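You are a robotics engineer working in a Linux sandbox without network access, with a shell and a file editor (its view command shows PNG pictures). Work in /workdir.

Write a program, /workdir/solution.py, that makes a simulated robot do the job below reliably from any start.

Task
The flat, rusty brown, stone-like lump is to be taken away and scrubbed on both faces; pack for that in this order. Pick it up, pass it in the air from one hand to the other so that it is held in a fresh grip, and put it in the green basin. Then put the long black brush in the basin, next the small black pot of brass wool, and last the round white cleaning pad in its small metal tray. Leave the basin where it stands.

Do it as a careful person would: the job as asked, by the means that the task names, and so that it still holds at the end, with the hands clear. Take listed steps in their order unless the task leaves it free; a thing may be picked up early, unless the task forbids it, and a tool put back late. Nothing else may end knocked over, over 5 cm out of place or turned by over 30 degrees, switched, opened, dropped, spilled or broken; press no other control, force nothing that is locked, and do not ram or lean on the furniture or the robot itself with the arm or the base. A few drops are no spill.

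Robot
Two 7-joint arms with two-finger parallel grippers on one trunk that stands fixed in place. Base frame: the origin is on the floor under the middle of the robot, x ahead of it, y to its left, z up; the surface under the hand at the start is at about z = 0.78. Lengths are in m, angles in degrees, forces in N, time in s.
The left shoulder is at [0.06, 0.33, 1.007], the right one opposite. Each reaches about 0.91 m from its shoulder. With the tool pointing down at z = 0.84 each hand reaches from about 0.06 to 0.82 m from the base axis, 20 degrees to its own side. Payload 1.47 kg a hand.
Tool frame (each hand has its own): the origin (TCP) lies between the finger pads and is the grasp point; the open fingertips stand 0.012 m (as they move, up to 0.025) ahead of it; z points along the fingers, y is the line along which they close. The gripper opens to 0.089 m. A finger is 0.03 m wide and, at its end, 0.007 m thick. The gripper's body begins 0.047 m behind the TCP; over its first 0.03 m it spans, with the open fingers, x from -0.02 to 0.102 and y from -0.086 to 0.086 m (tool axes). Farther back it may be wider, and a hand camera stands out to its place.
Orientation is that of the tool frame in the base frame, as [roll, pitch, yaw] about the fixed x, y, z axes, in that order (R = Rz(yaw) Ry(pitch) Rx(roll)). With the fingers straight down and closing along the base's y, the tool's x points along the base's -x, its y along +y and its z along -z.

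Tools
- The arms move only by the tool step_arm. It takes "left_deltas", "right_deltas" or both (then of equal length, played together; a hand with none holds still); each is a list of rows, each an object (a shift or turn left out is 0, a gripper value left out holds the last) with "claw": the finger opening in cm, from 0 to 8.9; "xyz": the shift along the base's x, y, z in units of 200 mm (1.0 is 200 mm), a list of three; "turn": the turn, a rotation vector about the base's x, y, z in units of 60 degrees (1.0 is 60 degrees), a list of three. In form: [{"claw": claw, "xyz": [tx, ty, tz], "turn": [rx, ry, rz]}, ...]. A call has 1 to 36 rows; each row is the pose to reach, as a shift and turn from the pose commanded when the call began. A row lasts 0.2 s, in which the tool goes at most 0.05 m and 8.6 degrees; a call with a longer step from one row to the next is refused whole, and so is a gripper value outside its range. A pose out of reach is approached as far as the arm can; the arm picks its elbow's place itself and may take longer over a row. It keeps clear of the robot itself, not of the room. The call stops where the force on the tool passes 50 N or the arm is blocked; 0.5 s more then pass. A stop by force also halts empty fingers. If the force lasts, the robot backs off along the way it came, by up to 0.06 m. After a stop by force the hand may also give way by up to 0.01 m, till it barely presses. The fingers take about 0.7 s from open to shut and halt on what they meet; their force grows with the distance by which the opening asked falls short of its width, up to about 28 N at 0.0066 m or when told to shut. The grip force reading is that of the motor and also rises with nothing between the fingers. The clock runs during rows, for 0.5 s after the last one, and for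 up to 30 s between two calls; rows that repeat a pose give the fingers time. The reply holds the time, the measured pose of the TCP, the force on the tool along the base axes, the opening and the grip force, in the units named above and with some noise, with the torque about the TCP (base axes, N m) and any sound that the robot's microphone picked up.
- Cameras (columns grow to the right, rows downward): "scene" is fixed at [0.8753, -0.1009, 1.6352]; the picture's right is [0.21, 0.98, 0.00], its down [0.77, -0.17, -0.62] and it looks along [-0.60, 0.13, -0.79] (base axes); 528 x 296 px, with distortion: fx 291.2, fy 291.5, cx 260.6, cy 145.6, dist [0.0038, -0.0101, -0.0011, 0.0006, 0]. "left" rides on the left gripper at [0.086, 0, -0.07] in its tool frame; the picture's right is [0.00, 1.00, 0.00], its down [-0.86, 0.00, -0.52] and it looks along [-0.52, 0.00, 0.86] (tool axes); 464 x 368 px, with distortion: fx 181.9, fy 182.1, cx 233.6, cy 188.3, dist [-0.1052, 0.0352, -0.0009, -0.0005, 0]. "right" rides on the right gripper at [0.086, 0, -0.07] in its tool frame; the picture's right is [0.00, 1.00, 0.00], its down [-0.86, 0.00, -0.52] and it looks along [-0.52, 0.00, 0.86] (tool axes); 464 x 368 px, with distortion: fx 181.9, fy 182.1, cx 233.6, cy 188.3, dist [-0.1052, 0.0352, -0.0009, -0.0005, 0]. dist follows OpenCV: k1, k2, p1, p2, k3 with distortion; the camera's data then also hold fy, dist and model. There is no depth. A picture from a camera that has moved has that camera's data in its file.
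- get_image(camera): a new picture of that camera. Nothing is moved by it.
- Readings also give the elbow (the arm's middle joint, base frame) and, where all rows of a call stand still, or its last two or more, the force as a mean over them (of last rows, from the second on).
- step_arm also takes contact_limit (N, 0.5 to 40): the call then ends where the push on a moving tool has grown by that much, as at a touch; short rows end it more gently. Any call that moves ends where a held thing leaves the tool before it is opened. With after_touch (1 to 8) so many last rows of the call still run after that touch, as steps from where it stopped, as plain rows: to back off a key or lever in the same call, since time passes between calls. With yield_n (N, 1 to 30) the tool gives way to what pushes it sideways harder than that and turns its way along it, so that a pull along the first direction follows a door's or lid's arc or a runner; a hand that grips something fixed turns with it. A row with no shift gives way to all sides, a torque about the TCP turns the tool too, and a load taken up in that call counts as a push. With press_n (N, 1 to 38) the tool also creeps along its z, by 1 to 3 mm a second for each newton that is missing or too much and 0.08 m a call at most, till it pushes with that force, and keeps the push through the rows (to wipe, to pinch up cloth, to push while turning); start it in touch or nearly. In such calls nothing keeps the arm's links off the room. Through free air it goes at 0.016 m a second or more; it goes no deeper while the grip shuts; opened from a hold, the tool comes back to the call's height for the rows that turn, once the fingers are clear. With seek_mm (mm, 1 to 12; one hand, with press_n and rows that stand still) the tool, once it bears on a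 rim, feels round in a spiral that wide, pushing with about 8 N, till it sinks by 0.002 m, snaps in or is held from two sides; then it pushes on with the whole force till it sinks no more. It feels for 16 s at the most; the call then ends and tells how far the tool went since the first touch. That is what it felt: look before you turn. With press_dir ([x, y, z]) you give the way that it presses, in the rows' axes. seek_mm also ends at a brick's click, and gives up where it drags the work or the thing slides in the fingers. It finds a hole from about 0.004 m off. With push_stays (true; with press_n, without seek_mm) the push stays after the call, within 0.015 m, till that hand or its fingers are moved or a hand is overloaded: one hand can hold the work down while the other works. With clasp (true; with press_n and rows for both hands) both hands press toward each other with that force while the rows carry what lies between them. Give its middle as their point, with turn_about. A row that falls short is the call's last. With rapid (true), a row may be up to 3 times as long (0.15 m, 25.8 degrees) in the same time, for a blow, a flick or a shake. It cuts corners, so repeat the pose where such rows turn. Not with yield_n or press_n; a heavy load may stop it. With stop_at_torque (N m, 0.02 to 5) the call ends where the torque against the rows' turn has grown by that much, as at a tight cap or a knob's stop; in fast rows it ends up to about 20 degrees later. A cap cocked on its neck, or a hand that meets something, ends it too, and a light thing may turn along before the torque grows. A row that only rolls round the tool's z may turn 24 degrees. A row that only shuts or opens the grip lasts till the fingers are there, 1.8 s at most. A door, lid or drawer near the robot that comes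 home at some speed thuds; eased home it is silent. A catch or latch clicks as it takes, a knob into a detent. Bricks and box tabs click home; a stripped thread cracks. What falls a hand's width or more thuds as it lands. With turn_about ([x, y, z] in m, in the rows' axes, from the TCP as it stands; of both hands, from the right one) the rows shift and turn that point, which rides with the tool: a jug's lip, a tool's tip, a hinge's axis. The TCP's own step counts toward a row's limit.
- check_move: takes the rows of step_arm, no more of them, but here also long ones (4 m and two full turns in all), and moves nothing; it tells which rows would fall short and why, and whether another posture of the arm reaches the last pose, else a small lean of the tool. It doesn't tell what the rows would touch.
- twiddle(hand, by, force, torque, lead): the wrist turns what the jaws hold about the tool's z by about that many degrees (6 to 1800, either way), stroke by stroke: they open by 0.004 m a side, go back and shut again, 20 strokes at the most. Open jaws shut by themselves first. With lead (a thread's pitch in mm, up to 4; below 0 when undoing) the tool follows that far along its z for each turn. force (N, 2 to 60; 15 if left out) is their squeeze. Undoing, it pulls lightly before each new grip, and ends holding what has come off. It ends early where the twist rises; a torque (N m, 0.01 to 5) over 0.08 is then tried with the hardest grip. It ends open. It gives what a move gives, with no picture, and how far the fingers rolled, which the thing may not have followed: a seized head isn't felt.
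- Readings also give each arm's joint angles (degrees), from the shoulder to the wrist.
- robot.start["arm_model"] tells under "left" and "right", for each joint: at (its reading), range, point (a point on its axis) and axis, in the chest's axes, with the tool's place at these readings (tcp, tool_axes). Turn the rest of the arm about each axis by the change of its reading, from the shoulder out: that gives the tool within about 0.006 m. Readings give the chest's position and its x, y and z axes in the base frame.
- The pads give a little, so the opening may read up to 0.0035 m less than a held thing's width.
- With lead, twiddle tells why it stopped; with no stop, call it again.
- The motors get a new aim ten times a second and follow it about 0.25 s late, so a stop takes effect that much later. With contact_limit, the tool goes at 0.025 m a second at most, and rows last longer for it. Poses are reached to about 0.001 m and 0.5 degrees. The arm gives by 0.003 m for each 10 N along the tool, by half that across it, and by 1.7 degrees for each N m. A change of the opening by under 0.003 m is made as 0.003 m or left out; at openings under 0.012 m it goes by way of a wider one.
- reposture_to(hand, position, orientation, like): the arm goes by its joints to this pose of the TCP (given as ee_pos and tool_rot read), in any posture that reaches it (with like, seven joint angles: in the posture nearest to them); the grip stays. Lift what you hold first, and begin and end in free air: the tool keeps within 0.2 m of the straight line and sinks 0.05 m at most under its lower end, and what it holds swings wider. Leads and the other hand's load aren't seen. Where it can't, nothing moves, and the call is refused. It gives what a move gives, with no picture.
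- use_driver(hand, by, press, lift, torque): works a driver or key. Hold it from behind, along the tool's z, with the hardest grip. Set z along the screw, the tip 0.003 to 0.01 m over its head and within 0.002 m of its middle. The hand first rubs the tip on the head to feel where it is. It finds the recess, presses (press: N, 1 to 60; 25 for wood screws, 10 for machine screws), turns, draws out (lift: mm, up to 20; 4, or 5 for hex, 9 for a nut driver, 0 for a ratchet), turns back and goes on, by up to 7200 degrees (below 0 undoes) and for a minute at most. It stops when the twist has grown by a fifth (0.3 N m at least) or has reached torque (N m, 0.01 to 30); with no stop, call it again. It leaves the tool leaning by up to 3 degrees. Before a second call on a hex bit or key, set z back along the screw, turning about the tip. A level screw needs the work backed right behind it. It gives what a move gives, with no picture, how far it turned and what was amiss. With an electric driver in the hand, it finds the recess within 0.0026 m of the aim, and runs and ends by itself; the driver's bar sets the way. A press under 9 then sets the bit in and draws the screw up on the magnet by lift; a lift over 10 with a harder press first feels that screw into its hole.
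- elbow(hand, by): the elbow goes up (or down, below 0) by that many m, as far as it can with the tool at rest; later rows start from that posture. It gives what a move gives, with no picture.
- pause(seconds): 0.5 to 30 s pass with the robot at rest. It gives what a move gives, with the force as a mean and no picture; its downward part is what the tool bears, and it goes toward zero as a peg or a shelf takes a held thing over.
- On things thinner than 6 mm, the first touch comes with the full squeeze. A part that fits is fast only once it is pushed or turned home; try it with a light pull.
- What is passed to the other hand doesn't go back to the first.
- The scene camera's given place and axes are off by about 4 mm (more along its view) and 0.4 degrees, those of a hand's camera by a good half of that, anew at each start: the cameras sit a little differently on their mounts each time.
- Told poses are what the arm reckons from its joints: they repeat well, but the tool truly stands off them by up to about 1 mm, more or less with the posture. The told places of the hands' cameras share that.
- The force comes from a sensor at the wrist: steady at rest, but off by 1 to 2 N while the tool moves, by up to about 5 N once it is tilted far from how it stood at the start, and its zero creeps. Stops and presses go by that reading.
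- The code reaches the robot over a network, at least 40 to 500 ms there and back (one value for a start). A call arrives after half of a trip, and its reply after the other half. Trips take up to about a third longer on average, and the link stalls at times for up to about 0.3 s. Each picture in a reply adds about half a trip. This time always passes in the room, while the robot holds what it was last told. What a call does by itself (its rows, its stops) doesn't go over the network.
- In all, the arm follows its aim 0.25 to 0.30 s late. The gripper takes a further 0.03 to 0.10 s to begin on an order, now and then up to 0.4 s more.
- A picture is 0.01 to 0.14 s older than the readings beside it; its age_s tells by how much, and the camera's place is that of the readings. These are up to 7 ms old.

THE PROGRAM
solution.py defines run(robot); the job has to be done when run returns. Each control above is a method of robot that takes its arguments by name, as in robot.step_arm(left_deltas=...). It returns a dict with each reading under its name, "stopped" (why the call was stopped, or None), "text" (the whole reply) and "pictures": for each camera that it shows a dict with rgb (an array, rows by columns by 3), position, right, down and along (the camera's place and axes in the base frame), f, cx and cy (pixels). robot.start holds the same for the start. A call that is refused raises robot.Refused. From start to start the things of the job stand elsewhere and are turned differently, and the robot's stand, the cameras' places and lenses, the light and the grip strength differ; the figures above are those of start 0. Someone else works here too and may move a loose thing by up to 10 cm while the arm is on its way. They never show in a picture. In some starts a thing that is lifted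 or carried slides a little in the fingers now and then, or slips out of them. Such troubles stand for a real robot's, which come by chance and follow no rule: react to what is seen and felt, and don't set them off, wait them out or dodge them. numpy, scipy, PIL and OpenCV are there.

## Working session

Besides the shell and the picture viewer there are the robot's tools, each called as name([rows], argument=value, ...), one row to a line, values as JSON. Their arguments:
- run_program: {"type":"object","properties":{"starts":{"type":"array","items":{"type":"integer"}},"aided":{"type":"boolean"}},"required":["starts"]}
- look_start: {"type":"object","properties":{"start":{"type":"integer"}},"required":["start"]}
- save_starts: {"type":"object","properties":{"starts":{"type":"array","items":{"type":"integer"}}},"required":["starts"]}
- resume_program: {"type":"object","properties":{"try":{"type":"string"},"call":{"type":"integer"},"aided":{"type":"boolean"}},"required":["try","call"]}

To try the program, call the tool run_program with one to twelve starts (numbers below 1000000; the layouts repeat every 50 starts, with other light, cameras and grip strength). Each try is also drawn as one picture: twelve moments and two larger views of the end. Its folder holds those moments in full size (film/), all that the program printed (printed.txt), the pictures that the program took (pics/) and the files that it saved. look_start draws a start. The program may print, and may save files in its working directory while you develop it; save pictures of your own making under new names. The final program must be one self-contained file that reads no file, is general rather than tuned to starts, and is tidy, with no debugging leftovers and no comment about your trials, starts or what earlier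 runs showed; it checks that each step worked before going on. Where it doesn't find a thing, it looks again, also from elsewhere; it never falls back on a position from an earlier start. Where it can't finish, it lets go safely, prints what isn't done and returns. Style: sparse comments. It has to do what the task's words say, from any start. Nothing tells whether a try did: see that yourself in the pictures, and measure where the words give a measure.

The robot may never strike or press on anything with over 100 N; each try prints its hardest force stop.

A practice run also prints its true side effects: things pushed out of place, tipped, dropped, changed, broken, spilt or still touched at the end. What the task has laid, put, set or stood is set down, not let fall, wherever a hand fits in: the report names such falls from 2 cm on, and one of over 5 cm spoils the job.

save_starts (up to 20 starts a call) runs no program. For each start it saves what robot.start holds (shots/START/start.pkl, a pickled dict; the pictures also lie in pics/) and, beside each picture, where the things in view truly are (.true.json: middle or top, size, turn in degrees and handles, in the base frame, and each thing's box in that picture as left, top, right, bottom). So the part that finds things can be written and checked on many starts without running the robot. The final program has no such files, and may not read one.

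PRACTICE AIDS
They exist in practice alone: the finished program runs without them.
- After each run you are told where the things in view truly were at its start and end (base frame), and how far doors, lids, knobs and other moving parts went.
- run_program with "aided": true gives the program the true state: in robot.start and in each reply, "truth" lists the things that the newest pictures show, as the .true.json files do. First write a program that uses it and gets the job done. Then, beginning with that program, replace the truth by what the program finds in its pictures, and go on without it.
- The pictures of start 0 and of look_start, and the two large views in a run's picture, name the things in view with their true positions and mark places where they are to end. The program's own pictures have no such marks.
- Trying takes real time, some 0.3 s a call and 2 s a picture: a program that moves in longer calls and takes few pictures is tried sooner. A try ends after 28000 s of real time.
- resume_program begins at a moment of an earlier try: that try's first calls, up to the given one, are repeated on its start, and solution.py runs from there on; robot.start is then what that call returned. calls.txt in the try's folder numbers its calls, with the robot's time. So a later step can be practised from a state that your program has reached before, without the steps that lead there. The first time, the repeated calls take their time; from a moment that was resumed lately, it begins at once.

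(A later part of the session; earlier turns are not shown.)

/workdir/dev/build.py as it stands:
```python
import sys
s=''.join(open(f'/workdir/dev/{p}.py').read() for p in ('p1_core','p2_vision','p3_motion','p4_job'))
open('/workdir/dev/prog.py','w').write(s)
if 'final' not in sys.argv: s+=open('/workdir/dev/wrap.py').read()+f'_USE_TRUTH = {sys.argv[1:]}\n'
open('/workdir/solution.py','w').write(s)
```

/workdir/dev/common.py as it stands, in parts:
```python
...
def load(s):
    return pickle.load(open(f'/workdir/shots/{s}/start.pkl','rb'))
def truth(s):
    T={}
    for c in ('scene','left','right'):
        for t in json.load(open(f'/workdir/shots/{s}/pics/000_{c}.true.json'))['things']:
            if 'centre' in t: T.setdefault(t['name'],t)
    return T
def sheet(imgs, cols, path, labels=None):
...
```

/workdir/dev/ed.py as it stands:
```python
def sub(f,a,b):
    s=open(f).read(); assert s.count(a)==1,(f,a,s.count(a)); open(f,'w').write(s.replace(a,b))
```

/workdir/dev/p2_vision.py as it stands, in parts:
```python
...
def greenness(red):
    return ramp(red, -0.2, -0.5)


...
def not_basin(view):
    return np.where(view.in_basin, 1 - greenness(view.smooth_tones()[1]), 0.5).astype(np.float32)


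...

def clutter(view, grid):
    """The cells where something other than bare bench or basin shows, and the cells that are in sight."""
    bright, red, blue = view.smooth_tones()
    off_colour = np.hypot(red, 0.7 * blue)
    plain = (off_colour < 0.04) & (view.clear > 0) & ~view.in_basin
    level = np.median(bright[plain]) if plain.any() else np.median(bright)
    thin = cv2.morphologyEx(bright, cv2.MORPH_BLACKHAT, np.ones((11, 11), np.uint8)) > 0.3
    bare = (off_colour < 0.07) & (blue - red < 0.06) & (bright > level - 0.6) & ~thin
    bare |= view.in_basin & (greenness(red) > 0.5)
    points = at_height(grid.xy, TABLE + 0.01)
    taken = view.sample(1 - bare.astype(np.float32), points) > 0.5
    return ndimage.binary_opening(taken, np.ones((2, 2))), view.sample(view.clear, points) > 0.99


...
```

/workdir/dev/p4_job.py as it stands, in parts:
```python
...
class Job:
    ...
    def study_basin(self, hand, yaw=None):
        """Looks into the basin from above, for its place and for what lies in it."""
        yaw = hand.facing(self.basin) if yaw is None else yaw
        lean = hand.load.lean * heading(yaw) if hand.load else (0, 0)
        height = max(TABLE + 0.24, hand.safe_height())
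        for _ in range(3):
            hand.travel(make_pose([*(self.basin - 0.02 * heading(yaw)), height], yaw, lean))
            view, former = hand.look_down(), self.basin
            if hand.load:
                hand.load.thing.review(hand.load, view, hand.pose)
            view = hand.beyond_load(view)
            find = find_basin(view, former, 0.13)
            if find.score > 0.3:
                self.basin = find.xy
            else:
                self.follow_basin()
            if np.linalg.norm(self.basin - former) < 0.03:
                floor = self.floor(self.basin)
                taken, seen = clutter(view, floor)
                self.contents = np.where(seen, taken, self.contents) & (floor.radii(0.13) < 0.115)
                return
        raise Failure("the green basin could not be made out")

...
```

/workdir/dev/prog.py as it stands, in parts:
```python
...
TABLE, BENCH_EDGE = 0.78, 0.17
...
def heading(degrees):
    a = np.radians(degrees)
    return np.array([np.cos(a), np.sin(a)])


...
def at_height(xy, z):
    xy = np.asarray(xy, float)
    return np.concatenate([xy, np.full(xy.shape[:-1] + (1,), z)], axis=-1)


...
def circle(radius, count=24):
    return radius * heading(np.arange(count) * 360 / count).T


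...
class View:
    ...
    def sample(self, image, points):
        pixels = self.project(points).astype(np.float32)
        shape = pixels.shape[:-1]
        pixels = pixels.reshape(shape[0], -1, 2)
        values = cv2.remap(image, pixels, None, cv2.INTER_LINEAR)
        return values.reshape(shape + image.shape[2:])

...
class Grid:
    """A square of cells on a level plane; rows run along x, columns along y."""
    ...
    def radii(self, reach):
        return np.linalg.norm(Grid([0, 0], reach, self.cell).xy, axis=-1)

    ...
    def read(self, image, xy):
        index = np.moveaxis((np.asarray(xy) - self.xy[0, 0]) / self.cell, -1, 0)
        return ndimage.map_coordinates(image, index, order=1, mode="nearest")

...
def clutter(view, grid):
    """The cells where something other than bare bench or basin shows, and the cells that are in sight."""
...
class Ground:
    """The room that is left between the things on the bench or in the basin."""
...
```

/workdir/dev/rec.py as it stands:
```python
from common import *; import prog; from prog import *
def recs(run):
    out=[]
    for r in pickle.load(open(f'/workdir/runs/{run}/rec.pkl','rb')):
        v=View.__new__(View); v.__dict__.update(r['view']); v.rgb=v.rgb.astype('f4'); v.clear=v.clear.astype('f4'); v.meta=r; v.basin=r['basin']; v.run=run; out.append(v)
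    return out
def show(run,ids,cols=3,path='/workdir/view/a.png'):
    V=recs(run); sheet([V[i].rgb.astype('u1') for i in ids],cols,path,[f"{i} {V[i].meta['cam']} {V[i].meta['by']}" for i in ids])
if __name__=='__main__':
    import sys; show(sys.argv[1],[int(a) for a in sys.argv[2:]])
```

```bash
cd /workdir/dev; python - <<'E'
from rec import *
ims=[];labs=[]
for run,ids in (('041_start1009',(27,32,37)),('041_start431',(14,19,24)),('041_start429',(20,25))):
    V=recs(run)
    for i in ids:
        v=V[i]; G=Grid(v.basin,0.13,0.0007); ims.append(np.ascontiguousarray(v.sample(v.rgb,at_height(G.xy,TABLE+0.015)).astype('u1')))
        labs.append(f"{run[9:]} {i} "+' '.join(str(v.truth[n]['tilt']) for n in ('brass wool tip cleaner','alcohol pad') if n in v.truth))
sheet(ims,4,'/workdir/view/a.png',labs)
E
```

```text
(no output)
```

View /workdir/view/a.png

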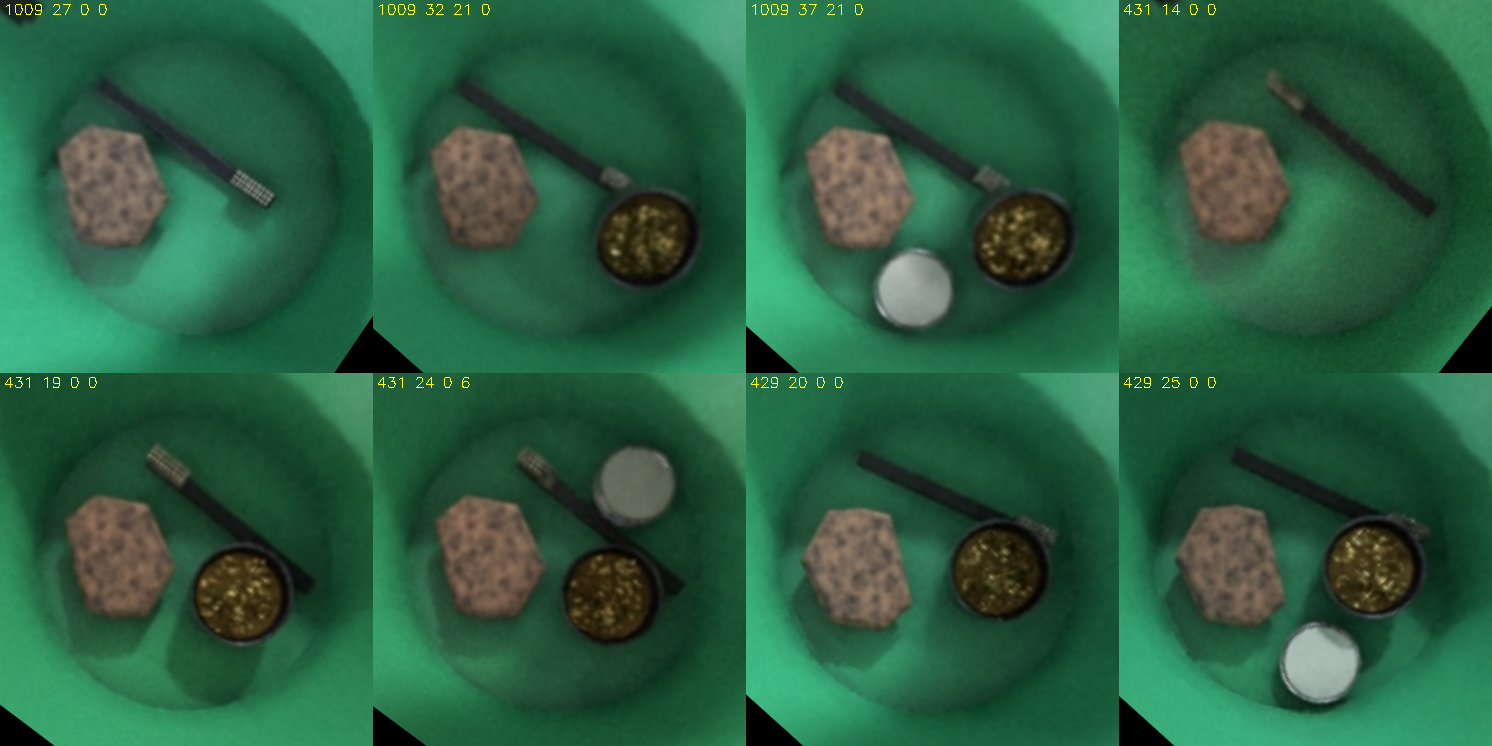

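```bash
cd /workdir/dev; cat > t23.py <<'E'
from rec import *; import glob, os
def draw(v):
    fl=Grid(v.basin,0.13,0.002); taken,seen=clutter(v,fl); c=taken&seen&(fl.radii(0.13)<0.115)
    G=Grid(v.basin,0.13,0.0007); im=np.ascontiguousarray(v.sample(v.rgb,at_height(G.xy,TABLE+0.015)).astype('u1'))
    cs,_=cv2.findContours((fl.read(c.astype('f4'),G.xy)>0.5).astype('u1'),cv2.RETR_LIST,cv2.CHAIN_APPROX_NONE); cv2.drawContours(im,cs,-1,(255,255,0),1)
    t=v.truth['flux brush']; pts=np.array(t['centre'][:2])+np.outer(np.arange(-0.073,0.0731,0.002),heading(t['yaw']))
    d=fl.read(Ground(fl,c).room,pts)
    for q in pts[[0,-1]]:
        r,cc=((q-G.xy[0,0])/G.cell).astype(int); cv2.circle(im,(int(cc),int(r)),2,(255,0,0),-1)
    return im,d.max(),c.sum()*0.04
if __name__=='__main__':
    if not os.path.exists('brushviews.pkl'):
        L=[]
        for f in sorted(glob.glob('/workdir/runs/0[34][0-9]_start*/rec.pkl')):
            run=f.split('/')[-2]; V=[v for v in recs(run) if v.meta['by']=='study_basin' and v.meta['thing']=='Brush']
            if V and 'flux brush' in V[-1].truth: L.append(V[-1])
        pickle.dump(L,open('brushviews.pkl','wb'))
    L=pickle.load(open('brushviews.pkl','rb'))
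    R=[draw(v) for v in L]; d=np.array([r[1] for r in R]); print(len(L),np.percentile(d,[25,50,75,90,100]).round(4), np.percentile([r[2] for r in R],[0,25,50,75,100]))
    o=np.argsort(-d)[:8]
    sheet([R[k][0] for k in o],4,'/workdir/view/a.png',[f'{L[k].run} {L[k].meta["cam"]} {d[k]:.3f}' for k in o])
E
python t23.py
```

```text
87 [0.0002 0.0016 0.0025 0.0029 0.0081] [59.52 65.98 66.6  67.16 68.24]
```

View /workdir/view/a.png

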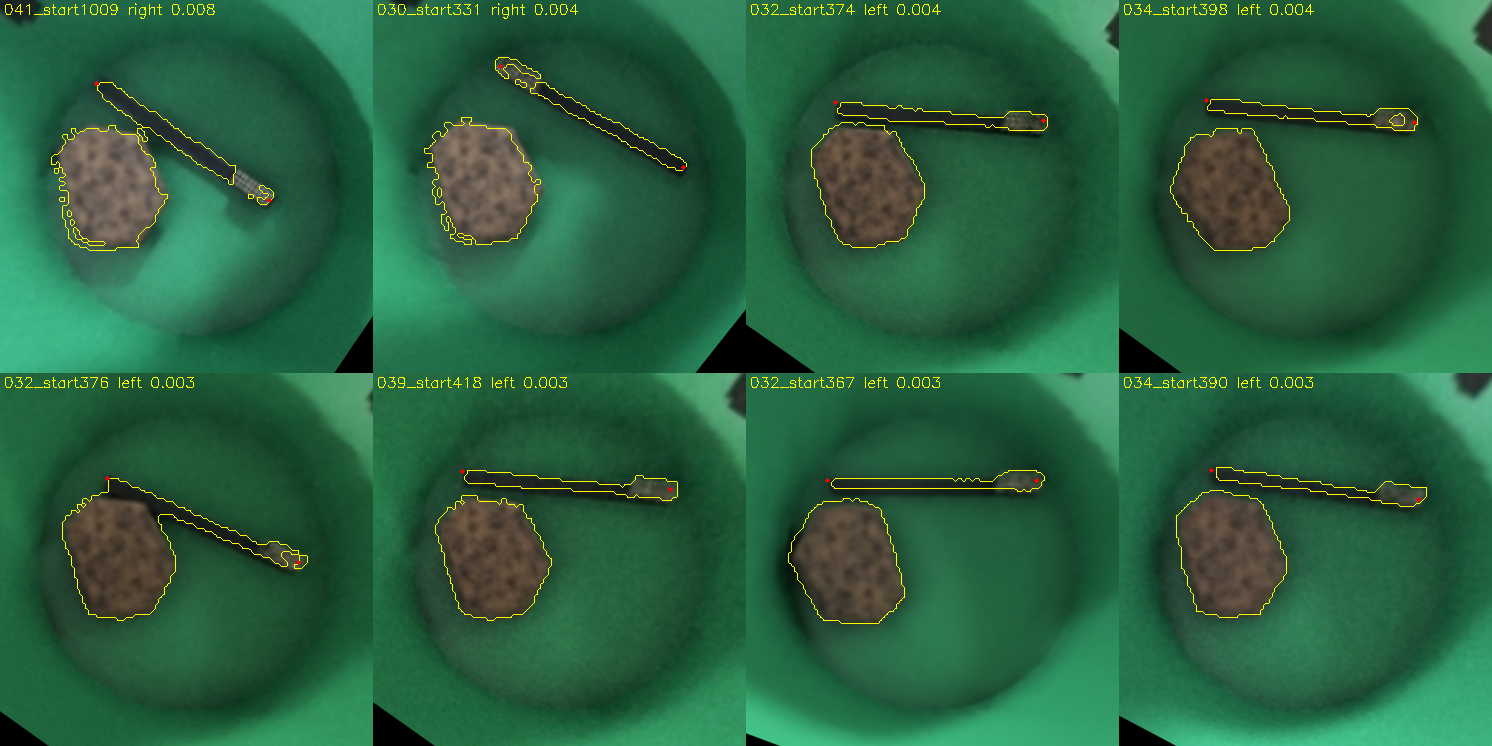

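```bash
cd /workdir/dev; python - <<'E'
from ed import sub
sub('p2_vision.py','''def clutter(view, grid):
''','''def mapped(view, grid, mask):
    """The cells that show in the masked pixels, and the cells that are in sight."""
    points = at_height(grid.xy, TABLE + 0.01)
    taken = view.sample(mask.astype(np.float32), points) > 0.5
    return ndimage.binary_opening(taken, np.ones((2, 2))), view.sample(view.clear, points) > 0.99


def clutter(view, grid):
''')
sub('p2_vision.py','''    bare |= view.in_basin & (greenness(red) > 0.5)
    points = at_height(grid.xy, TABLE + 0.01)
    taken = view.sample(1 - bare.astype(np.float32), points) > 0.5
    return ndimage.binary_opening(taken, np.ones((2, 2))), view.sample(view.clear, points) > 0.99
''','''    bare |= view.in_basin & (greenness(red) > 0.5)
    return mapped(view, grid, ~bare)
''')
sub('p4_job.py','taken, seen = clutter(view, floor)','taken, seen = mapped(view, floor, not_basin(view))')
E
python build.py final; sed -i 's/taken,seen=clutter(v,fl)/taken,seen=mapped(v,fl,not_basin(v))/' t23.py; python t23.py
cat > t24.py <<'E'
from rec import *; import glob, collections
S=collections.defaultdict(list)
for f in sorted(glob.glob('/workdir/runs/0[34][0-9]_start*/rec.pkl')):
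    run=f.split('/')[-2]
    for v in recs(run):
        if v.meta['by']!='study_basin': continue
        fl=Grid(v.basin,0.13,0.002); m=fl.radii(0.13)<0.115
        a,s=clutter(v,fl); b,_=mapped(v,fl,not_basin(v)); A,B=(a&s&m).sum()*0.04,(b&s&m).sum()*0.04
        S[v.meta['thing'],A<20].append((B-A,A,B,run,v.id))
for k,L in S.items():
    L.sort(); print(k,len(L),'new area',np.percentile([x[2] for x in L],[0,50,100]).round(1),'gain',np.round(L[0][0],1),np.round(L[len(L)//2][0],1),np.round(L[-1][0],1),L[-1][3:])
E
python t24.py
```

```text
87 [-0.0007  0.0008  0.0017  0.0025  0.003 ] [62.04 67.38 67.8  68.2  74.28]
('Lump', np.True_) 93 new area [0. 0. 0.] gain 0.0 0.0 0.0 ('041_start433', 1)
('Lump', np.False_) 92 new area [48.4 53.2 54.4] gain -0.1 2.0 5.4 ('041_start433', 8)
('Brush', np.False_) 89 new area [62.  67.8 97.9] gain -0.1 1.1 9.2 ('030_start313', 13)
('Pot', np.False_) 87 new area [103.8 109.4 111.5] gain 0.2 1.7 8.1 ('041_start431', 19)
('Pad', np.False_) 90 new area [107.9 136.6 140. ] gain 0.4 4.6 7.0 ('032_start375', 26)
```

View /workdir/view/a.png

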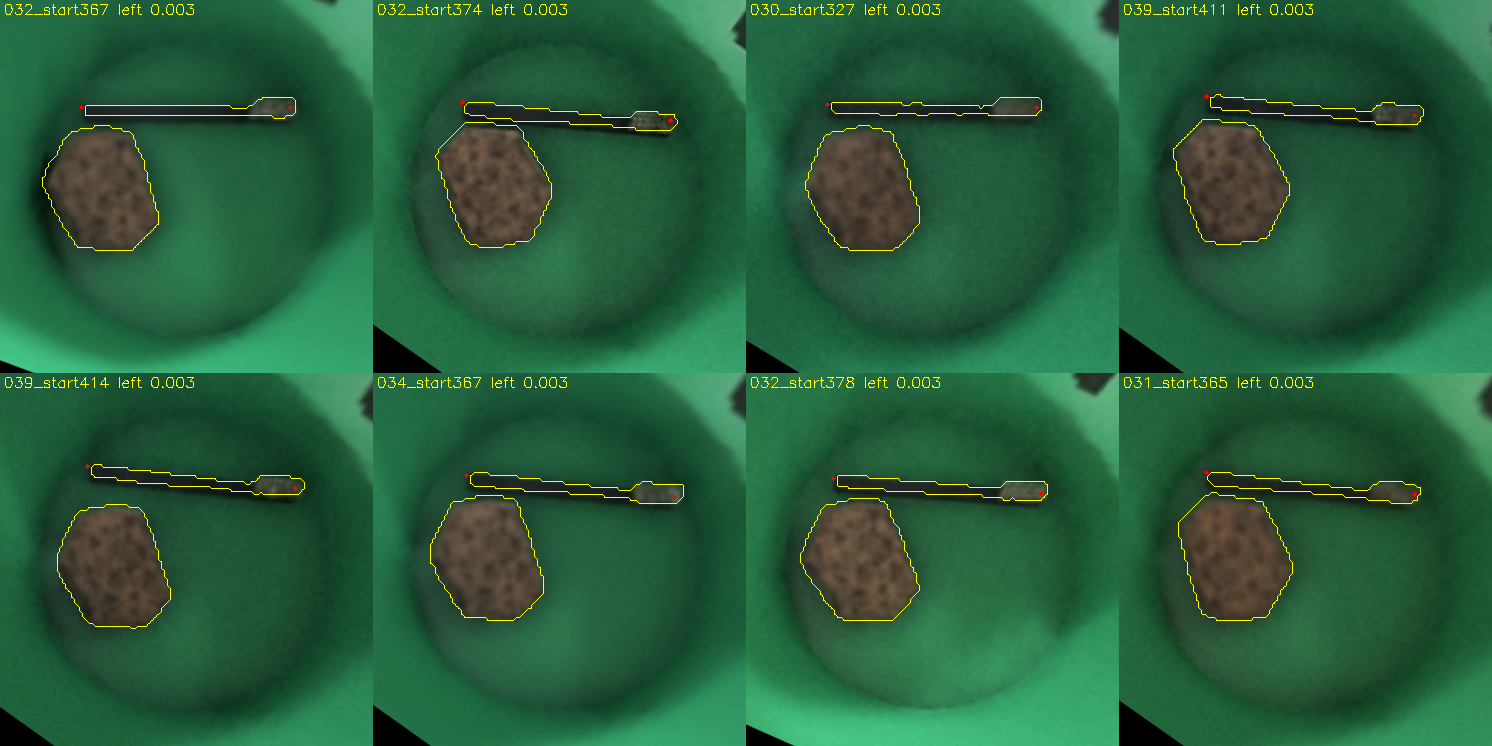

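```bash
cd /workdir/dev; python build.py final; mkdir -p bak10; cp p?_*.py bak10/; cd ..; cp solution.py dev/final_v2.py; awk 'length > 120' solution.py | wc -l; grep -c -i "truth\|pickle\|variant" solution.py; python -c "import solution"
```

```text
0
0
```

run_program(starts=[1012,1013,1014,1015,1016,1017,1018,1019,1020,1021,1022,1059])

```text
start 1012: the program ran to its end; ended at 295 s after 118 calls; force stops 0; side effects: none; picture: runs/042_start1012/film.png
truly, at the start (base frame, m): rusty scrap iron lump middle [0.359, -0.138, 0.792], turned 159.0 degrees; basin top [0.34, 0.18, 0.784], turned 90.0 degrees; flux brush middle [0.62, 0.035, 0.789], turned 94.0 degrees; brass wool tip cleaner middle [0.54, 0.18, 0.795], turned 90.0 degrees; alcohol pad middle [0.625, 0.19, 0.787], turned 90.0 degrees; basin middle [0.34, 0.18, 0.833], turned 90.0 degrees; soldering iron middle [0.573, 0.28, 0.825], turned -180.0 degrees; soldering iron stand middle [0.58, 0.28, 0.807], turned 90.0 degrees; soldering station middle [0.544, 0.43, 0.83], turned 90.0 degrees; solder reel middle [0.566, 0.077, 0.794], turned 70.0 degrees; soldering station switch middle [0.611, 0.394, 0.814], turned to -12.0 degrees (shut -12.0, open 12.0); lid middle [0.52, -0.02, 0.798], turned 90.0 degrees; insulating tape middle [0.5, -0.115, 0.789], turned 90.0 degrees; rosin tin middle [0.52, -0.02, 0.79], turned 90.0 degrees; temperature dial middle [0.619, 0.448, 0.813], turned to 0.0 degrees (shut 0.0, open 270.0); tube neck board middle [0.535, -0.231, 0.789], turned 90.0 degrees
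truly, at the end (base frame, m): rusty scrap iron lump middle [0.339, 0.124, 0.796], turned 35.0 degrees; basin top [0.34, 0.18, 0.784], turned 90.0 degrees; flux brush middle [0.296, 0.186, 0.793], turned 72.0 degrees; brass wool tip cleaner middle [0.354, 0.226, 0.799], turned 52.0 degrees; alcohol pad middle [0.409, 0.167, 0.791], turned -41.0 degrees; cross screwdriver middle [0.23, -0.4, 0.795], turned 90.0 degrees; soldering station middle [0.544, 0.43, 0.83], turned 90.0 degrees; soldering station plug middle [0.52, 0.703, 0.88], turned 0.0 degrees; soldering station cord middle [0.514, 0.61, 0.794]; anode cap middle [0.545, -0.395, 0.787], turned 90.0 degrees; basin middle [0.34, 0.18, 0.833], turned 90.0 degrees; degaussing lead middle [0.599, -0.506, 0.8]; temperature dial middle [0.619, 0.448, 0.813], turned to 0.0 degrees (shut 0.0, open 270.0); soldering station switch middle [0.611, 0.394, 0.814], turned to -12.0 degrees (shut -12.0, open 12.0); soldering iron middle [0.573, 0.28, 0.825], turned -180.0 degrees; tube neck board middle [0.535, -0.231, 0.789], turned 90.0 degrees
truly, parts that move: soldering station switch turns from -12 (shut) to 12 (open) degrees: -12 at the start, -12 to -12 on the way, -12 at the end; temperature dial turns from 0 (shut) to 270 (open) degrees: 0 at the start, 0 to 0 on the way, 0 at the end; lighter lever slides from 0 (shut) to 3 (open) mm: -0 at the start, -0 to -0 on the way, -0 at the end
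All four things are in the basin.

start 1013: the program ran to its end; ended at 382 s after 145 calls; force stops 0; side effects: none; picture: runs/042_start1013/film.png
truly, at the start (base frame, m): rusty scrap iron lump middle [0.394, -0.311, 0.792], turned -145.0 degrees; basin top [0.34, 0.13, 0.784], turned 90.0 degrees; flux brush middle [0.657, -0.11, 0.789], turned -174.0 degrees; brass wool tip cleaner middle [0.54, 0.13, 0.795], turned 90.0 degrees; alcohol pad middle [0.636, 0.128, 0.787], turned 9.0 degrees; basin middle [0.34, 0.13, 0.833], turned 90.0 degrees; insulating tape middle [0.5, -0.165, 0.789], turned 90.0 degrees; lid middle [0.52, -0.07, 0.798], turned 90.0 degrees; tube neck board middle [0.535, -0.281, 0.789], turned 90.0 degrees; rosin tin middle [0.52, -0.07, 0.79], turned 90.0 degrees; soldering iron middle [0.573, 0.23, 0.825], turned -180.0 degrees
truly, at the end (base frame, m): rusty scrap iron lump middle [0.34, 0.078, 0.796], turned 33.0 degrees; basin top [0.34, 0.13, 0.784], turned 90.0 degrees; flux brush middle [0.296, 0.154, 0.793], turned -121.0 degrees; brass wool tip cleaner middle [0.354, 0.166, 0.799], turned 22.0 degrees; alcohol pad middle [0.409, 0.125, 0.791], turned -160.0 degrees; cross screwdriver middle [0.23, -0.45, 0.795], turned 90.0 degrees; soldering station middle [0.544, 0.38, 0.83], turned 90.0 degrees; soldering station cord middle [0.514, 0.56, 0.794]; anode cap middle [0.545, -0.445, 0.787], turned 90.0 degrees; degaussing lead middle [0.599, -0.556, 0.8]; tube neck board middle [0.535, -0.281, 0.789], turned 90.0 degrees; basin middle [0.34, 0.13, 0.833], turned 90.0 degrees
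truly, parts that move: soldering station switch turns from -12 (shut) to 12 (open) degrees: -12 at the start, -12 to -12 on the way, -12 at the end; temperature dial turns from 0 (shut) to 270 (open) degrees: 0 at the start, 0 to 0 on the way, 0 at the end; lighter lever slides from 0 (shut) to 3 (open) mm: -0 at the start, -0 to -0 on the way, -0 at the end
the rusty lump slipped from the right hand; fetching it again
the cleaning pad slipped from the left hand; fetching it again
All four things are in the basin.

start 1014: the program ran to its end; ended at 334 s after 141 calls; force stops 0; side effects: none; picture: runs/042_start1014/film.png
truly, at the start (base frame, m): rusty scrap iron lump middle [0.295, -0.17, 0.792], turned -28.0 degrees; basin top [0.34, 0.13, 0.784], turned 90.0 degrees; flux brush middle [0.62, -0.015, 0.789], turned 94.0 degrees; brass wool tip cleaner middle [0.54, 0.13, 0.795], turned 90.0 degrees; alcohol pad middle [0.624, 0.123, 0.787], turned 24.0 degrees; basin middle [0.34, 0.13, 0.833], turned 90.0 degrees; insulating tape middle [0.5, -0.165, 0.789], turned 90.0 degrees; lid middle [0.52, -0.07, 0.798], turned 90.0 degrees; rosin tin middle [0.52, -0.07, 0.79], turned 90.0 degrees; tube neck board middle [0.535, -0.281, 0.789], turned 90.0 degrees; solder reel middle [0.566, 0.028, 0.794], turned 70.0 degrees; soldering iron middle [0.573, 0.23, 0.825], turned -180.0 degrees; soldering station middle [0.544, 0.38, 0.83], turned 90.0 degrees; soldering iron stand middle [0.58, 0.23, 0.807], turned 90.0 degrees
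truly, at the end (base frame, m): rusty scrap iron lump middle [0.343, 0.085, 0.796], turned -139.0 degrees; basin top [0.34, 0.13, 0.784], turned 90.0 degrees; flux brush middle [0.288, 0.134, 0.793], turned 85.0 degrees; brass wool tip cleaner middle [0.339, 0.181, 0.799], turned 71.0 degrees; alcohol pad middle [0.413, 0.144, 0.791], turned -121.0 degrees; cross screwdriver middle [0.23, -0.45, 0.795], turned 90.0 degrees; soldering station plug middle [0.52, 0.653, 0.88], turned 0.0 degrees; soldering station middle [0.544, 0.38, 0.83], turned 90.0 degrees; soldering station cord middle [0.514, 0.56, 0.794]; anode cap middle [0.545, -0.445, 0.787], turned 90.0 degrees; degaussing lead middle [0.599, -0.556, 0.8]; temperature dial middle [0.618, 0.398, 0.813], turned to 0.0 degrees (shut 0.0, open 270.0); tube neck board middle [0.535, -0.281, 0.789], turned 90.0 degrees; soldering station switch middle [0.611, 0.344, 0.814], turned to -12.0 degrees (shut -12.0, open 12.0); basin middle [0.34, 0.13, 0.833], turned 90.0 degrees
truly, parts that move: temperature dial turns from 0 (shut) to 270 (open) degrees: 0 at the start, 0 to 0 on the way, 0 at the end; soldering station switch turns from -12 (shut) to 12 (open) degrees: -12 at the start, -12 to -12 on the way, -12 at the end
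the rusty lump slipped from the right hand; fetching it again
the pot of brass wool slipped from the left hand; fetching it again
All four things are in the basin.

start 1015: the program ran to its end; ended at 362 s after 137 calls; force stops 0; side effects: none; picture: runs/042_start1015/film.png
truly, at the start (base frame, m): rusty scrap iron lump middle [0.234, -0.221, 0.792], turned 132.0 degrees; basin top [0.34, 0.13, 0.784], turned 90.0 degrees; flux brush middle [0.62, -0.015, 0.789], turned 94.0 degrees; brass wool tip cleaner middle [0.54, 0.13, 0.795], turned 90.0 degrees; alcohol pad middle [0.635, 0.138, 0.787], turned -121.0 degrees; basin middle [0.34, 0.13, 0.833], turned 90.0 degrees; soldering iron middle [0.573, 0.23, 0.825], turned -180.0 degrees; insulating tape middle [0.5, -0.165, 0.789], turned 90.0 degrees; lid middle [0.52, -0.07, 0.798], turned 90.0 degrees; rosin tin middle [0.52, -0.07, 0.79], turned 90.0 degrees; solder reel middle [0.566, 0.028, 0.794], turned 70.0 degrees; soldering station middle [0.544, 0.38, 0.83], turned 90.0 degrees; soldering iron stand middle [0.58, 0.23, 0.807], turned 90.0 degrees; tube neck board middle [0.535, -0.281, 0.789], turned 90.0 degrees
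truly, at the end (base frame, m): rusty scrap iron lump middle [0.34, 0.08, 0.796], turned 34.0 degrees; basin top [0.34, 0.13, 0.784], turned 90.0 degrees; flux brush middle [0.283, 0.135, 0.793], turned 84.0 degrees; brass wool tip cleaner middle [0.337, 0.179, 0.799], turned 40.0 degrees; alcohol pad middle [0.408, 0.142, 0.791], turned 129.0 degrees; cross screwdriver middle [0.23, -0.45, 0.795], turned 90.0 degrees; soldering station plug middle [0.52, 0.653, 0.88], turned 0.0 degrees; soldering station middle [0.544, 0.38, 0.83], turned 90.0 degrees; soldering station cord middle [0.514, 0.56, 0.794]; anode cap middle [0.545, -0.445, 0.787], turned 90.0 degrees; temperature dial middle [0.618, 0.398, 0.813], turned to 0.0 degrees (shut 0.0, open 270.0); tube neck board middle [0.535, -0.281, 0.789], turned 90.0 degrees; soldering station switch middle [0.611, 0.344, 0.814], turned to -12.0 degrees (shut -12.0, open 12.0); basin middle [0.34, 0.13, 0.833], turned 90.0 degrees
truly, parts that move: temperature dial turns from 0 (shut) to 270 (open) degrees: 0 at the start, 0 to 0 on the way, 0 at the end; soldering station switch turns from -12 (shut) to 12 (open) degrees: -12 at the start, -12 to -12 on the way, -12 at the end
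All four things are in the basin.

start 1016: the program ran to its end; ended at 310 s after 111 calls; force stops 0; side effects: none; picture: runs/042_start1016/film.png
truly, at the start (base frame, m): rusty scrap iron lump middle [0.292, -0.182, 0.792], turned -120.0 degrees; basin top [0.34, 0.18, 0.784], turned 90.0 degrees; flux brush middle [0.62, 0.035, 0.789], turned 94.0 degrees; brass wool tip cleaner middle [0.54, 0.18, 0.795], turned 90.0 degrees; alcohol pad middle [0.65, 0.174, 0.787], turned 128.0 degrees; basin middle [0.34, 0.18, 0.833], turned 90.0 degrees; soldering iron middle [0.573, 0.28, 0.825], turned -180.0 degrees; solder reel middle [0.566, 0.077, 0.794], turned 70.0 degrees; lid middle [0.52, -0.02, 0.798], turned 90.0 degrees; soldering iron stand middle [0.58, 0.28, 0.807], turned 90.0 degrees; soldering station middle [0.544, 0.43, 0.83], turned 90.0 degrees; rosin tin middle [0.52, -0.02, 0.79], turned 90.0 degrees; insulating tape middle [0.5, -0.115, 0.789], turned 90.0 degrees
truly, at the end (base frame, m): rusty scrap iron lump middle [0.339, 0.127, 0.796], turned 31.0 degrees; basin top [0.34, 0.18, 0.784], turned 90.0 degrees; flux brush middle [0.287, 0.188, 0.793], turned 81.0 degrees; brass wool tip cleaner middle [0.337, 0.228, 0.799], turned 81.0 degrees; alcohol pad middle [0.406, 0.191, 0.791], turned -11.0 degrees; cross screwdriver middle [0.23, -0.4, 0.795], turned 90.0 degrees; soldering station middle [0.544, 0.43, 0.83], turned 90.0 degrees; soldering station plug middle [0.52, 0.703, 0.88], turned 0.0 degrees; soldering station cord middle [0.514, 0.61, 0.794]; anode cap middle [0.545, -0.395, 0.787], turned 90.0 degrees; basin middle [0.34, 0.18, 0.833], turned 90.0 degrees; temperature dial middle [0.619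, 0.448, 0.813], turned to 0.0 degrees (shut 0.0, open 270.0); soldering station switch middle [0.611, 0.394, 0.814], turned to -12.0 degrees (shut -12.0, open 12.0); soldering iron middle [0.573, 0.28, 0.825], turned -180.0 degrees; tube neck board middle [0.535, -0.231, 0.789], turned 90.0 degrees
truly, parts that move: temperature dial turns from 0 (shut) to 270 (open) degrees: 0 at the start, 0 to 0 on the way, 0 at the end; soldering station switch turns from -12 (shut) to 12 (open) degrees: -12 at the start, -12 to -12 on the way, -12 at the end
All four things are in the basin.

start 1017: the program ran to its end; ended at 258 s after 112 calls; force stops 0; side effects: none; picture: runs/042_start1017/film.png
truly, at the start (base frame, m): rusty scrap iron lump middle [0.279, -0.125, 0.792], turned 28.0 degrees; basin top [0.34, 0.13, 0.784], turned 90.0 degrees; flux brush middle [0.62, -0.015, 0.789], turned 94.0 degrees; brass wool tip cleaner middle [0.54, 0.13, 0.795], turned 90.0 degrees; alcohol pad middle [0.617, 0.123, 0.787], turned -81.0 degrees; basin middle [0.34, 0.13, 0.833], turned 90.0 degrees; soldering iron middle [0.573, 0.23, 0.825], turned -180.0 degrees; soldering station middle [0.544, 0.38, 0.83], turned 90.0 degrees; lid middle [0.52, -0.07, 0.798], turned 90.0 degrees; insulating tape middle [0.5, -0.165, 0.789], turned 90.0 degrees; soldering iron stand middle [0.58, 0.23, 0.807], turned 90.0 degrees; rosin tin middle [0.52, -0.07, 0.79], turned 90.0 degrees; solder reel middle [0.566, 0.027, 0.794], turned 70.0 degrees; soldering station switch middle [0.611, 0.344, 0.814], turned to -12.0 degrees (shut -12.0, open 12.0); tube neck board middle [0.535, -0.281, 0.789], turned 90.0 degrees
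truly, at the end (base frame, m): rusty scrap iron lump middle [0.342, 0.082, 0.796], turned -141.0 degrees; basin top [0.34, 0.13, 0.784], turned 90.0 degrees; flux brush middle [0.289, 0.134, 0.793], turned 85.0 degrees; brass wool tip cleaner middle [0.339, 0.179, 0.799], turned 45.0 degrees; alcohol pad middle [0.409, 0.144, 0.791], turned 133.0 degrees; cross screwdriver middle [0.23, -0.45, 0.795], turned 90.0 degrees; soldering station middle [0.544, 0.38, 0.83], turned 90.0 degrees; soldering station cord middle [0.514, 0.56, 0.794]; anode cap middle [0.545, -0.445, 0.787], turned 90.0 degrees; degaussing lead middle [0.599, -0.556, 0.8]; tube screw middle [0.57, -0.682, 0.837], turned 99.0 degrees; temperature dial middle [0.619, 0.398, 0.813], turned to 0.0 degrees (shut 0.0, open 270.0); tube neck board middle [0.535, -0.281, 0.789], turned 90.0 degrees; soldering station switch middle [0.611, 0.344, 0.814], turned to -12.0 degrees (shut -12.0, open 12.0); basin middle [0.34, 0.13, 0.833], turned 90.0 degrees
truly, parts that move: soldering station switch turns from -12 (shut) to 12 (open) degrees: -12 at the start, -12 to -12 on the way, -12 at the end; temperature dial turns from 0 (shut) to 270 (open) degrees: 0 at the start, 0 to 0 on the way, 0 at the end
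All four things are in the basin.

start 1018: the program ran to its end; ended at 257 s after 111 calls; force stops 0; side effects: none; picture: runs/042_start1018/film.png
truly, at the start (base frame, m): rusty scrap iron lump middle [0.383, -0.316, 0.792], turned 177.0 degrees; basin top [0.34, 0.13, 0.784], turned 90.0 degrees; flux brush middle [0.62, -0.015, 0.789], turned 94.0 degrees; brass wool tip cleaner middle [0.549, 0.14, 0.795], turned -176.0 degrees; alcohol pad middle [0.649, 0.135, 0.787], turned -128.0 degrees; basin middle [0.34, 0.13, 0.833], turned 90.0 degrees; insulating tape middle [0.5, -0.165, 0.789], turned 90.0 degrees; lid middle [0.52, -0.07, 0.798], turned 90.0 degrees; soldering iron middle [0.573, 0.23, 0.825], turned -180.0 degrees; rosin tin middle [0.52, -0.07, 0.79], turned 90.0 degrees; tube neck board middle [0.535, -0.281, 0.789], turned 90.0 degrees; solder reel middle [0.566, 0.028, 0.794], turned 70.0 degrees; soldering station middle [0.544, 0.38, 0.83], turned 90.0 degrees; soldering iron stand middle [0.58, 0.23, 0.807], turned 90.0 degrees
truly, at the end (base frame, m): rusty scrap iron lump middle [0.339, 0.073, 0.796], turned 29.0 degrees; basin top [0.34, 0.13, 0.784], turned 90.0 degrees; flux brush middle [0.282, 0.135, 0.793], turned 84.0 degrees; brass wool tip cleaner middle [0.338, 0.179, 0.799], turned 108.0 degrees; alcohol pad middle [0.398, 0.122, 0.791], turned 111.0 degrees; cross screwdriver middle [0.23, -0.45, 0.795], turned 90.0 degrees; soldering station plug middle [0.52, 0.653, 0.88], turned 0.0 degrees; soldering station middle [0.544, 0.38, 0.83], turned 90.0 degrees; soldering station cord middle [0.514, 0.56, 0.794]; anode cap middle [0.545, -0.445, 0.787], turned 90.0 degrees; temperature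 dial middle [0.618, 0.398, 0.813], turned to 0.0 degrees (shut 0.0, open 270.0); tube neck board middle [0.535, -0.281, 0.789], turned 90.0 degrees; soldering station switch middle [0.611, 0.344, 0.814], turned to -12.0 degrees (shut -12.0, open 12.0); basin middle [0.34, 0.13, 0.833], turned 90.0 degrees
truly, parts that move: temperature dial turns from 0 (shut) to 270 (open) degrees: 0 at the start, 0 to 0 on the way, 0 at the end; soldering station switch turns from -12 (shut) to 12 (open) degrees: -12 at the start, -12 to -12 on the way, -12 at the end
All four things are in the basin.

start 1019: the program ran to its end; ended at 356 s after 137 calls; force stops 0; side effects: none; picture: runs/042_start1019/film.png
truly, at the start (base frame, m): rusty scrap iron lump middle [0.287, -0.169, 0.792], turned -171.0 degrees; basin top [0.39, 0.18, 0.784], turned 90.0 degrees; flux brush middle [0.67, 0.035, 0.789], turned 94.0 degrees; brass wool tip cleaner middle [0.621, 0.189, 0.795], turned -106.0 degrees; alcohol pad middle [0.913, 0.188, 0.787], turned 13.0 degrees; basin middle [0.39, 0.18, 0.833], turned 90.0 degrees; soldering station middle [0.594, 0.43, 0.83], turned 90.0 degrees; soldering iron middle [0.623, 0.28, 0.825], turned -180.0 degrees; soldering iron stand middle [0.63, 0.28, 0.807], turned 90.0 degrees; insulating tape middle [0.55, -0.115, 0.789], turned 90.0 degrees; lid middle [0.57, -0.02, 0.798], turned 90.0 degrees; soldering station switch middle [0.661, 0.394, 0.814], turned to -12.0 degrees (shut -12.0, open 12.0)
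truly, at the end (base frame, m): rusty scrap iron lump middle [0.391, 0.132, 0.796], turned 154.0 degrees; basin top [0.39, 0.18, 0.784], turned 90.0 degrees; flux brush middle [0.335, 0.184, 0.793], turned 86.0 degrees; brass wool tip cleaner middle [0.392, 0.229, 0.799], turned -100.0 degrees; alcohol pad middle [0.448, 0.168, 0.791], turned 152.0 degrees; cross screwdriver middle [0.28, -0.4, 0.795], turned 90.0 degrees; soldering station middle [0.594, 0.43, 0.83], turned 90.0 degrees; soldering station plug middle [0.57, 0.703, 0.88], turned 0.0 degrees; basin middle [0.39, 0.18, 0.833], turned 90.0 degrees; soldering station cord middle [0.564, 0.61, 0.794]; anode cap middle [0.595, -0.395, 0.787], turned 90.0 degrees
truly, parts that move: soldering station switch turns from -12 (shut) to 12 (open) degrees: -12 at the start, -12 to -12 on the way, -12 at the end; temperature dial turns from 0 (shut) to 270 (open) degrees: 0 at the start, 0 to 0 on the way, 0 at the end; lighter lever slides from 0 (shut) to 3 (open) mm: -0 at the start, -0 to -0 on the way, -0 at the end
All four things are in the basin.

start 1020: the program ran to its end; ended at 300 s after 111 calls; force stops 0; side effects: none; picture: runs/042_start1020/film.png
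truly, at the start (base frame, m): rusty scrap iron lump middle [0.258, -0.075, 0.792], turned 159.0 degrees; basin top [0.34, 0.18, 0.784], turned 90.0 degrees; flux brush middle [0.632, 0.02, 0.789], turned 89.0 degrees; brass wool tip cleaner middle [0.54, 0.18, 0.795], turned 90.0 degrees; alcohol pad middle [0.659, 0.184, 0.787], turned -111.0 degrees; basin middle [0.34, 0.18, 0.833], turned 90.0 degrees; lid middle [0.52, -0.02, 0.798], turned 90.0 degrees; insulating tape middle [0.5, -0.115, 0.789], turned 90.0 degrees; soldering iron middle [0.573, 0.28, 0.825], turned -180.0 degrees; soldering station middle [0.544, 0.43, 0.83], turned 90.0 degrees; solder reel middle [0.566, 0.078, 0.794], turned 70.0 degrees
truly, at the end (base frame, m): rusty scrap iron lump middle [0.339, 0.128, 0.796], turned 32.0 degrees; basin top [0.34, 0.18, 0.784], turned 90.0 degrees; flux brush middle [0.287, 0.189, 0.793], turned 82.0 degrees; brass wool tip cleaner middle [0.337, 0.229, 0.799], turned 82.0 degrees; alcohol pad middle [0.404, 0.181, 0.791], turned 99.0 degrees; cross screwdriver middle [0.23, -0.4, 0.795], turned 90.0 degrees; soldering station middle [0.544, 0.43, 0.83], turned 90.0 degrees; soldering station plug middle [0.52, 0.703, 0.88], turned 0.0 degrees; soldering station cord middle [0.514, 0.61, 0.794]; anode cap middle [0.545, -0.395, 0.787], turned 90.0 degrees; basin middle [0.34, 0.18, 0.833], turned 90.0 degrees; temperature dial middle [0.618, 0.448, 0.813], turned to 0.0 degrees (shut 0.0, open 270.0); soldering station switch middle [0.611, 0.394, 0.814], turned to -12.0 degrees (shut -12.0, open 12.0); soldering iron middle [0.573, 0.28, 0.825], turned -180.0 degrees; tube neck board middle [0.535, -0.231, 0.789], turned 90.0 degrees; soldering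 iron stand middle [0.58, 0.28, 0.807], turned 90.0 degrees
truly, parts that move: temperature dial turns from 0 (shut) to 270 (open) degrees: 0 at the start, 0 to 0 on the way, 0 at the end; soldering station switch turns from -12 (shut) to 12 (open) degrees: -12 at the start, -12 to -12 on the way, -12 at the end; lighter lever slides from 0 (shut) to 3 (open) mm: -0 at the start, -0 to -0 on the way, -0 at the end
All four things are in the basin.

start 1021: the program ran to its end; ended at 261 s after 111 calls; force stops 0; side effects: none; picture: runs/042_start1021/film.png
truly, at the start (base frame, m): rusty scrap iron lump middle [0.245, -0.288, 0.792], turned 86.0 degrees; basin top [0.34, 0.13, 0.784], turned 90.0 degrees; flux brush middle [0.62, -0.015, 0.789], turned 94.0 degrees; brass wool tip cleaner middle [0.54, 0.13, 0.795], turned 90.0 degrees; alcohol pad middle [0.625, 0.14, 0.787], turned 90.0 degrees; basin middle [0.34, 0.13, 0.833], turned 90.0 degrees; lid middle [0.52, -0.07, 0.798], turned 90.0 degrees; soldering iron middle [0.573, 0.23, 0.825], turned -180.0 degrees; soldering station middle [0.544, 0.38, 0.83], turned 90.0 degrees; insulating tape middle [0.5, -0.165, 0.789], turned 90.0 degrees; rosin tin middle [0.52, -0.07, 0.79], turned 90.0 degrees; soldering iron stand middle [0.58, 0.23, 0.807], turned 90.0 degrees; solder reel middle [0.566, 0.027, 0.794], turned 70.0 degrees; soldering station switch middle [0.611, 0.344, 0.814], turned to -12.0 degrees (shut -12.0, open 12.0); tube neck board middle [0.535, -0.281, 0.789], turned 90.0 degrees
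truly, at the end (base frame, m): rusty scrap iron lump middle [0.338, 0.077, 0.796], turned 35.0 degrees; basin top [0.34, 0.13, 0.784], turned 90.0 degrees; flux brush middle [0.284, 0.135, 0.793], turned 84.0 degrees; brass wool tip cleaner middle [0.338, 0.179, 0.799], turned 75.0 degrees; alcohol pad middle [0.41, 0.143, 0.791], turned -26.0 degrees; cross screwdriver middle [0.23, -0.45, 0.795], turned 90.0 degrees; soldering station plug middle [0.52, 0.653, 0.88], turned 0.0 degrees; soldering station middle [0.544, 0.38, 0.83], turned 90.0 degrees; soldering station cord middle [0.514, 0.56, 0.794]; anode cap middle [0.545, -0.445, 0.787], turned 90.0 degrees; degaussing lead middle [0.599, -0.556, 0.8]; tube screw middle [0.57, -0.682, 0.837], turned 99.0 degrees; temperature dial middle [0.619, 0.398, 0.813], turned to 0.0 degrees (shut 0.0, open 270.0); tube neck board middle [0.535, -0.281, 0.789], turned 90.0 degrees; soldering station switch middle [0.611, 0.344, 0.814], turned to -12.0 degrees (shut -12.0, open 12.0); basin middle [0.34, 0.13, 0.833], turned 90.0 degrees
truly, parts that move: soldering station switch turns from -12 (shut) to 12 (open) degrees: -12 at the start, -12 to -12 on the way, -12 at the end; temperature dial turns from 0 (shut) to 270 (open) degrees: 0 at the start, 0 to 0 on the way, 0 at the end; lighter lever slides from 0 (shut) to 3 (open) mm: -0 at the start, -0 to -0 on the way, -0 at the end
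All four things are in the basin.

start 1022: the program ran to its end; ended at 298 s after 111 calls; force stops 0; side effects: none; picture: runs/042_start1022/film.png
truly, at the start (base frame, m): rusty scrap iron lump middle [0.323, -0.056, 0.792], turned -126.0 degrees; basin top [0.34, 0.18, 0.784], turned 90.0 degrees; flux brush middle [0.62, 0.035, 0.789], turned 94.0 degrees; brass wool tip cleaner middle [0.622, 0.184, 0.795], turned 37.0 degrees; alcohol pad middle [0.827, 0.182, 0.787], turned 123.0 degrees; basin middle [0.34, 0.18, 0.833], turned 90.0 degrees; soldering station middle [0.544, 0.43, 0.83], turned 90.0 degrees; soldering iron middle [0.573, 0.28, 0.825], turned -180.0 degrees; insulating tape middle [0.5, -0.115, 0.789], turned 90.0 degrees; lid middle [0.52, -0.02, 0.798], turned 90.0 degrees; soldering iron stand middle [0.58, 0.28, 0.807], turned 90.0 degrees; soldering station switch middle [0.611, 0.394, 0.814], turned to -12.0 degrees (shut -12.0, open 12.0); rosin tin middle [0.52, -0.02, 0.79], turned 90.0 degrees
truly, at the end (base frame, m): rusty scrap iron lump middle [0.343, 0.132, 0.796], turned -141.0 degrees; basin top [0.34, 0.18, 0.784], turned 90.0 degrees; flux brush middle [0.288, 0.189, 0.793], turned 82.0 degrees; brass wool tip cleaner middle [0.338, 0.23, 0.799], turned 58.0 degrees; alcohol pad middle [0.404, 0.192, 0.791], turned 134.0 degrees; cross screwdriver middle [0.23, -0.4, 0.795], turned 90.0 degrees; soldering station middle [0.544, 0.43, 0.83], turned 90.0 degrees; soldering station plug middle [0.52, 0.703, 0.88], turned 0.0 degrees; soldering station cord middle [0.514, 0.61, 0.794]; anode cap middle [0.545, -0.395, 0.787], turned 90.0 degrees; basin middle [0.34, 0.18, 0.833], turned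 90.0 degrees; temperature dial middle [0.619, 0.448, 0.813], turned to 0.0 degrees (shut 0.0, open 270.0); soldering station switch middle [0.611, 0.394, 0.814], turned to -12.0 degrees (shut -12.0, open 12.0); soldering iron middle [0.573, 0.28, 0.825], turned -180.0 degrees; tube neck board middle [0.535, -0.231, 0.789], turned 90.0 degrees
truly, parts that move: soldering station switch turns from -12 (shut) to 12 (open) degrees: -12 at the start, -12 to -12 on the way, -12 at the end; temperature dial turns from 0 (shut) to 270 (open) degrees: 0 at the start, 0 to 0 on the way, 0 at the end; lighter lever slides from 0 (shut) to 3 (open) mm: -0 at the start, -0 to -0 on the way, -0 at the end
All four things are in the basin.

start 1059: the program ran to its end; ended at 292 s after 120 calls; force stops 0; side effects: none; picture: runs/042_start1059/film.png
truly, at the start (base frame, m): rusty scrap iron lump middle [0.245, -0.182, 0.792], turned -9.0 degrees; basin top [0.34, 0.08, 0.784], turned 90.0 degrees; flux brush middle [0.629, -0.038, 0.789], turned 91.0 degrees; brass wool tip cleaner middle [0.643, 0.089, 0.795], turned 179.0 degrees; alcohol pad middle [0.831, 0.081, 0.787], turned 19.0 degrees; basin middle [0.34, 0.08, 0.833], turned 90.0 degrees; lid middle [0.52, -0.12, 0.798], turned 90.0 degrees; rosin tin middle [0.52, -0.12, 0.79], turned 90.0 degrees; insulating tape middle [0.5, -0.215, 0.789], turned 90.0 degrees; soldering iron middle [0.573, 0.18, 0.825], turned -180.0 degrees; solder reel middle [0.566, -0.023, 0.794], turned 70.0 degrees; soldering station middle [0.544, 0.33, 0.83], turned 90.0 degrees; soldering iron stand middle [0.58, 0.18, 0.807], turned 90.0 degrees; tube neck board middle [0.535, -0.331, 0.789], turned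 90.0 degrees
truly, at the end (base frame, m): rusty scrap iron lump middle [0.34, 0.032, 0.796], turned 156.0 degrees; basin top [0.34, 0.08, 0.784], turned 90.0 degrees; flux brush middle [0.284, 0.08, 0.793], turned 88.0 degrees; brass wool tip cleaner middle [0.341, 0.129, 0.799], turned 77.0 degrees; alcohol pad middle [0.403, 0.095, 0.791], turned 27.0 degrees; soldering station plug middle [0.52, 0.603, 0.88], turned 0.0 degrees; cross screwdriver middle [0.23, -0.5, 0.795], turned 90.0 degrees; soldering station cord middle [0.514, 0.51, 0.794]; soldering station middle [0.544, 0.33, 0.83], turned 90.0 degrees; anode cap middle [0.545, -0.495, 0.787], turned 90.0 degrees; tube neck board middle [0.535, -0.331, 0.789], turned 90.0 degrees; temperature dial middle [0.619, 0.348, 0.813], turned to 0.0 degrees (shut 0.0, open 270.0); insulating tape middle [0.5, -0.215, 0.789], turned 90.0 degrees; bench power supply plug middle [0.68, 0.603, 0.88], turned 0.0 degrees
truly, parts that move: temperature dial turns from 0 (shut) to 270 (open) degrees: 0 at the start, 0 to 0 on the way, 0 at the end; soldering station switch turns from -12 (shut) to 12 (open) degrees: -12 at the start, -12 to -12 on the way, -12 at the end; lighter lever slides from 0 (shut) to 3 (open) mm: -0 at the start, -0 to -0 on the way, -0 at the end
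All four things are in the basin.
```

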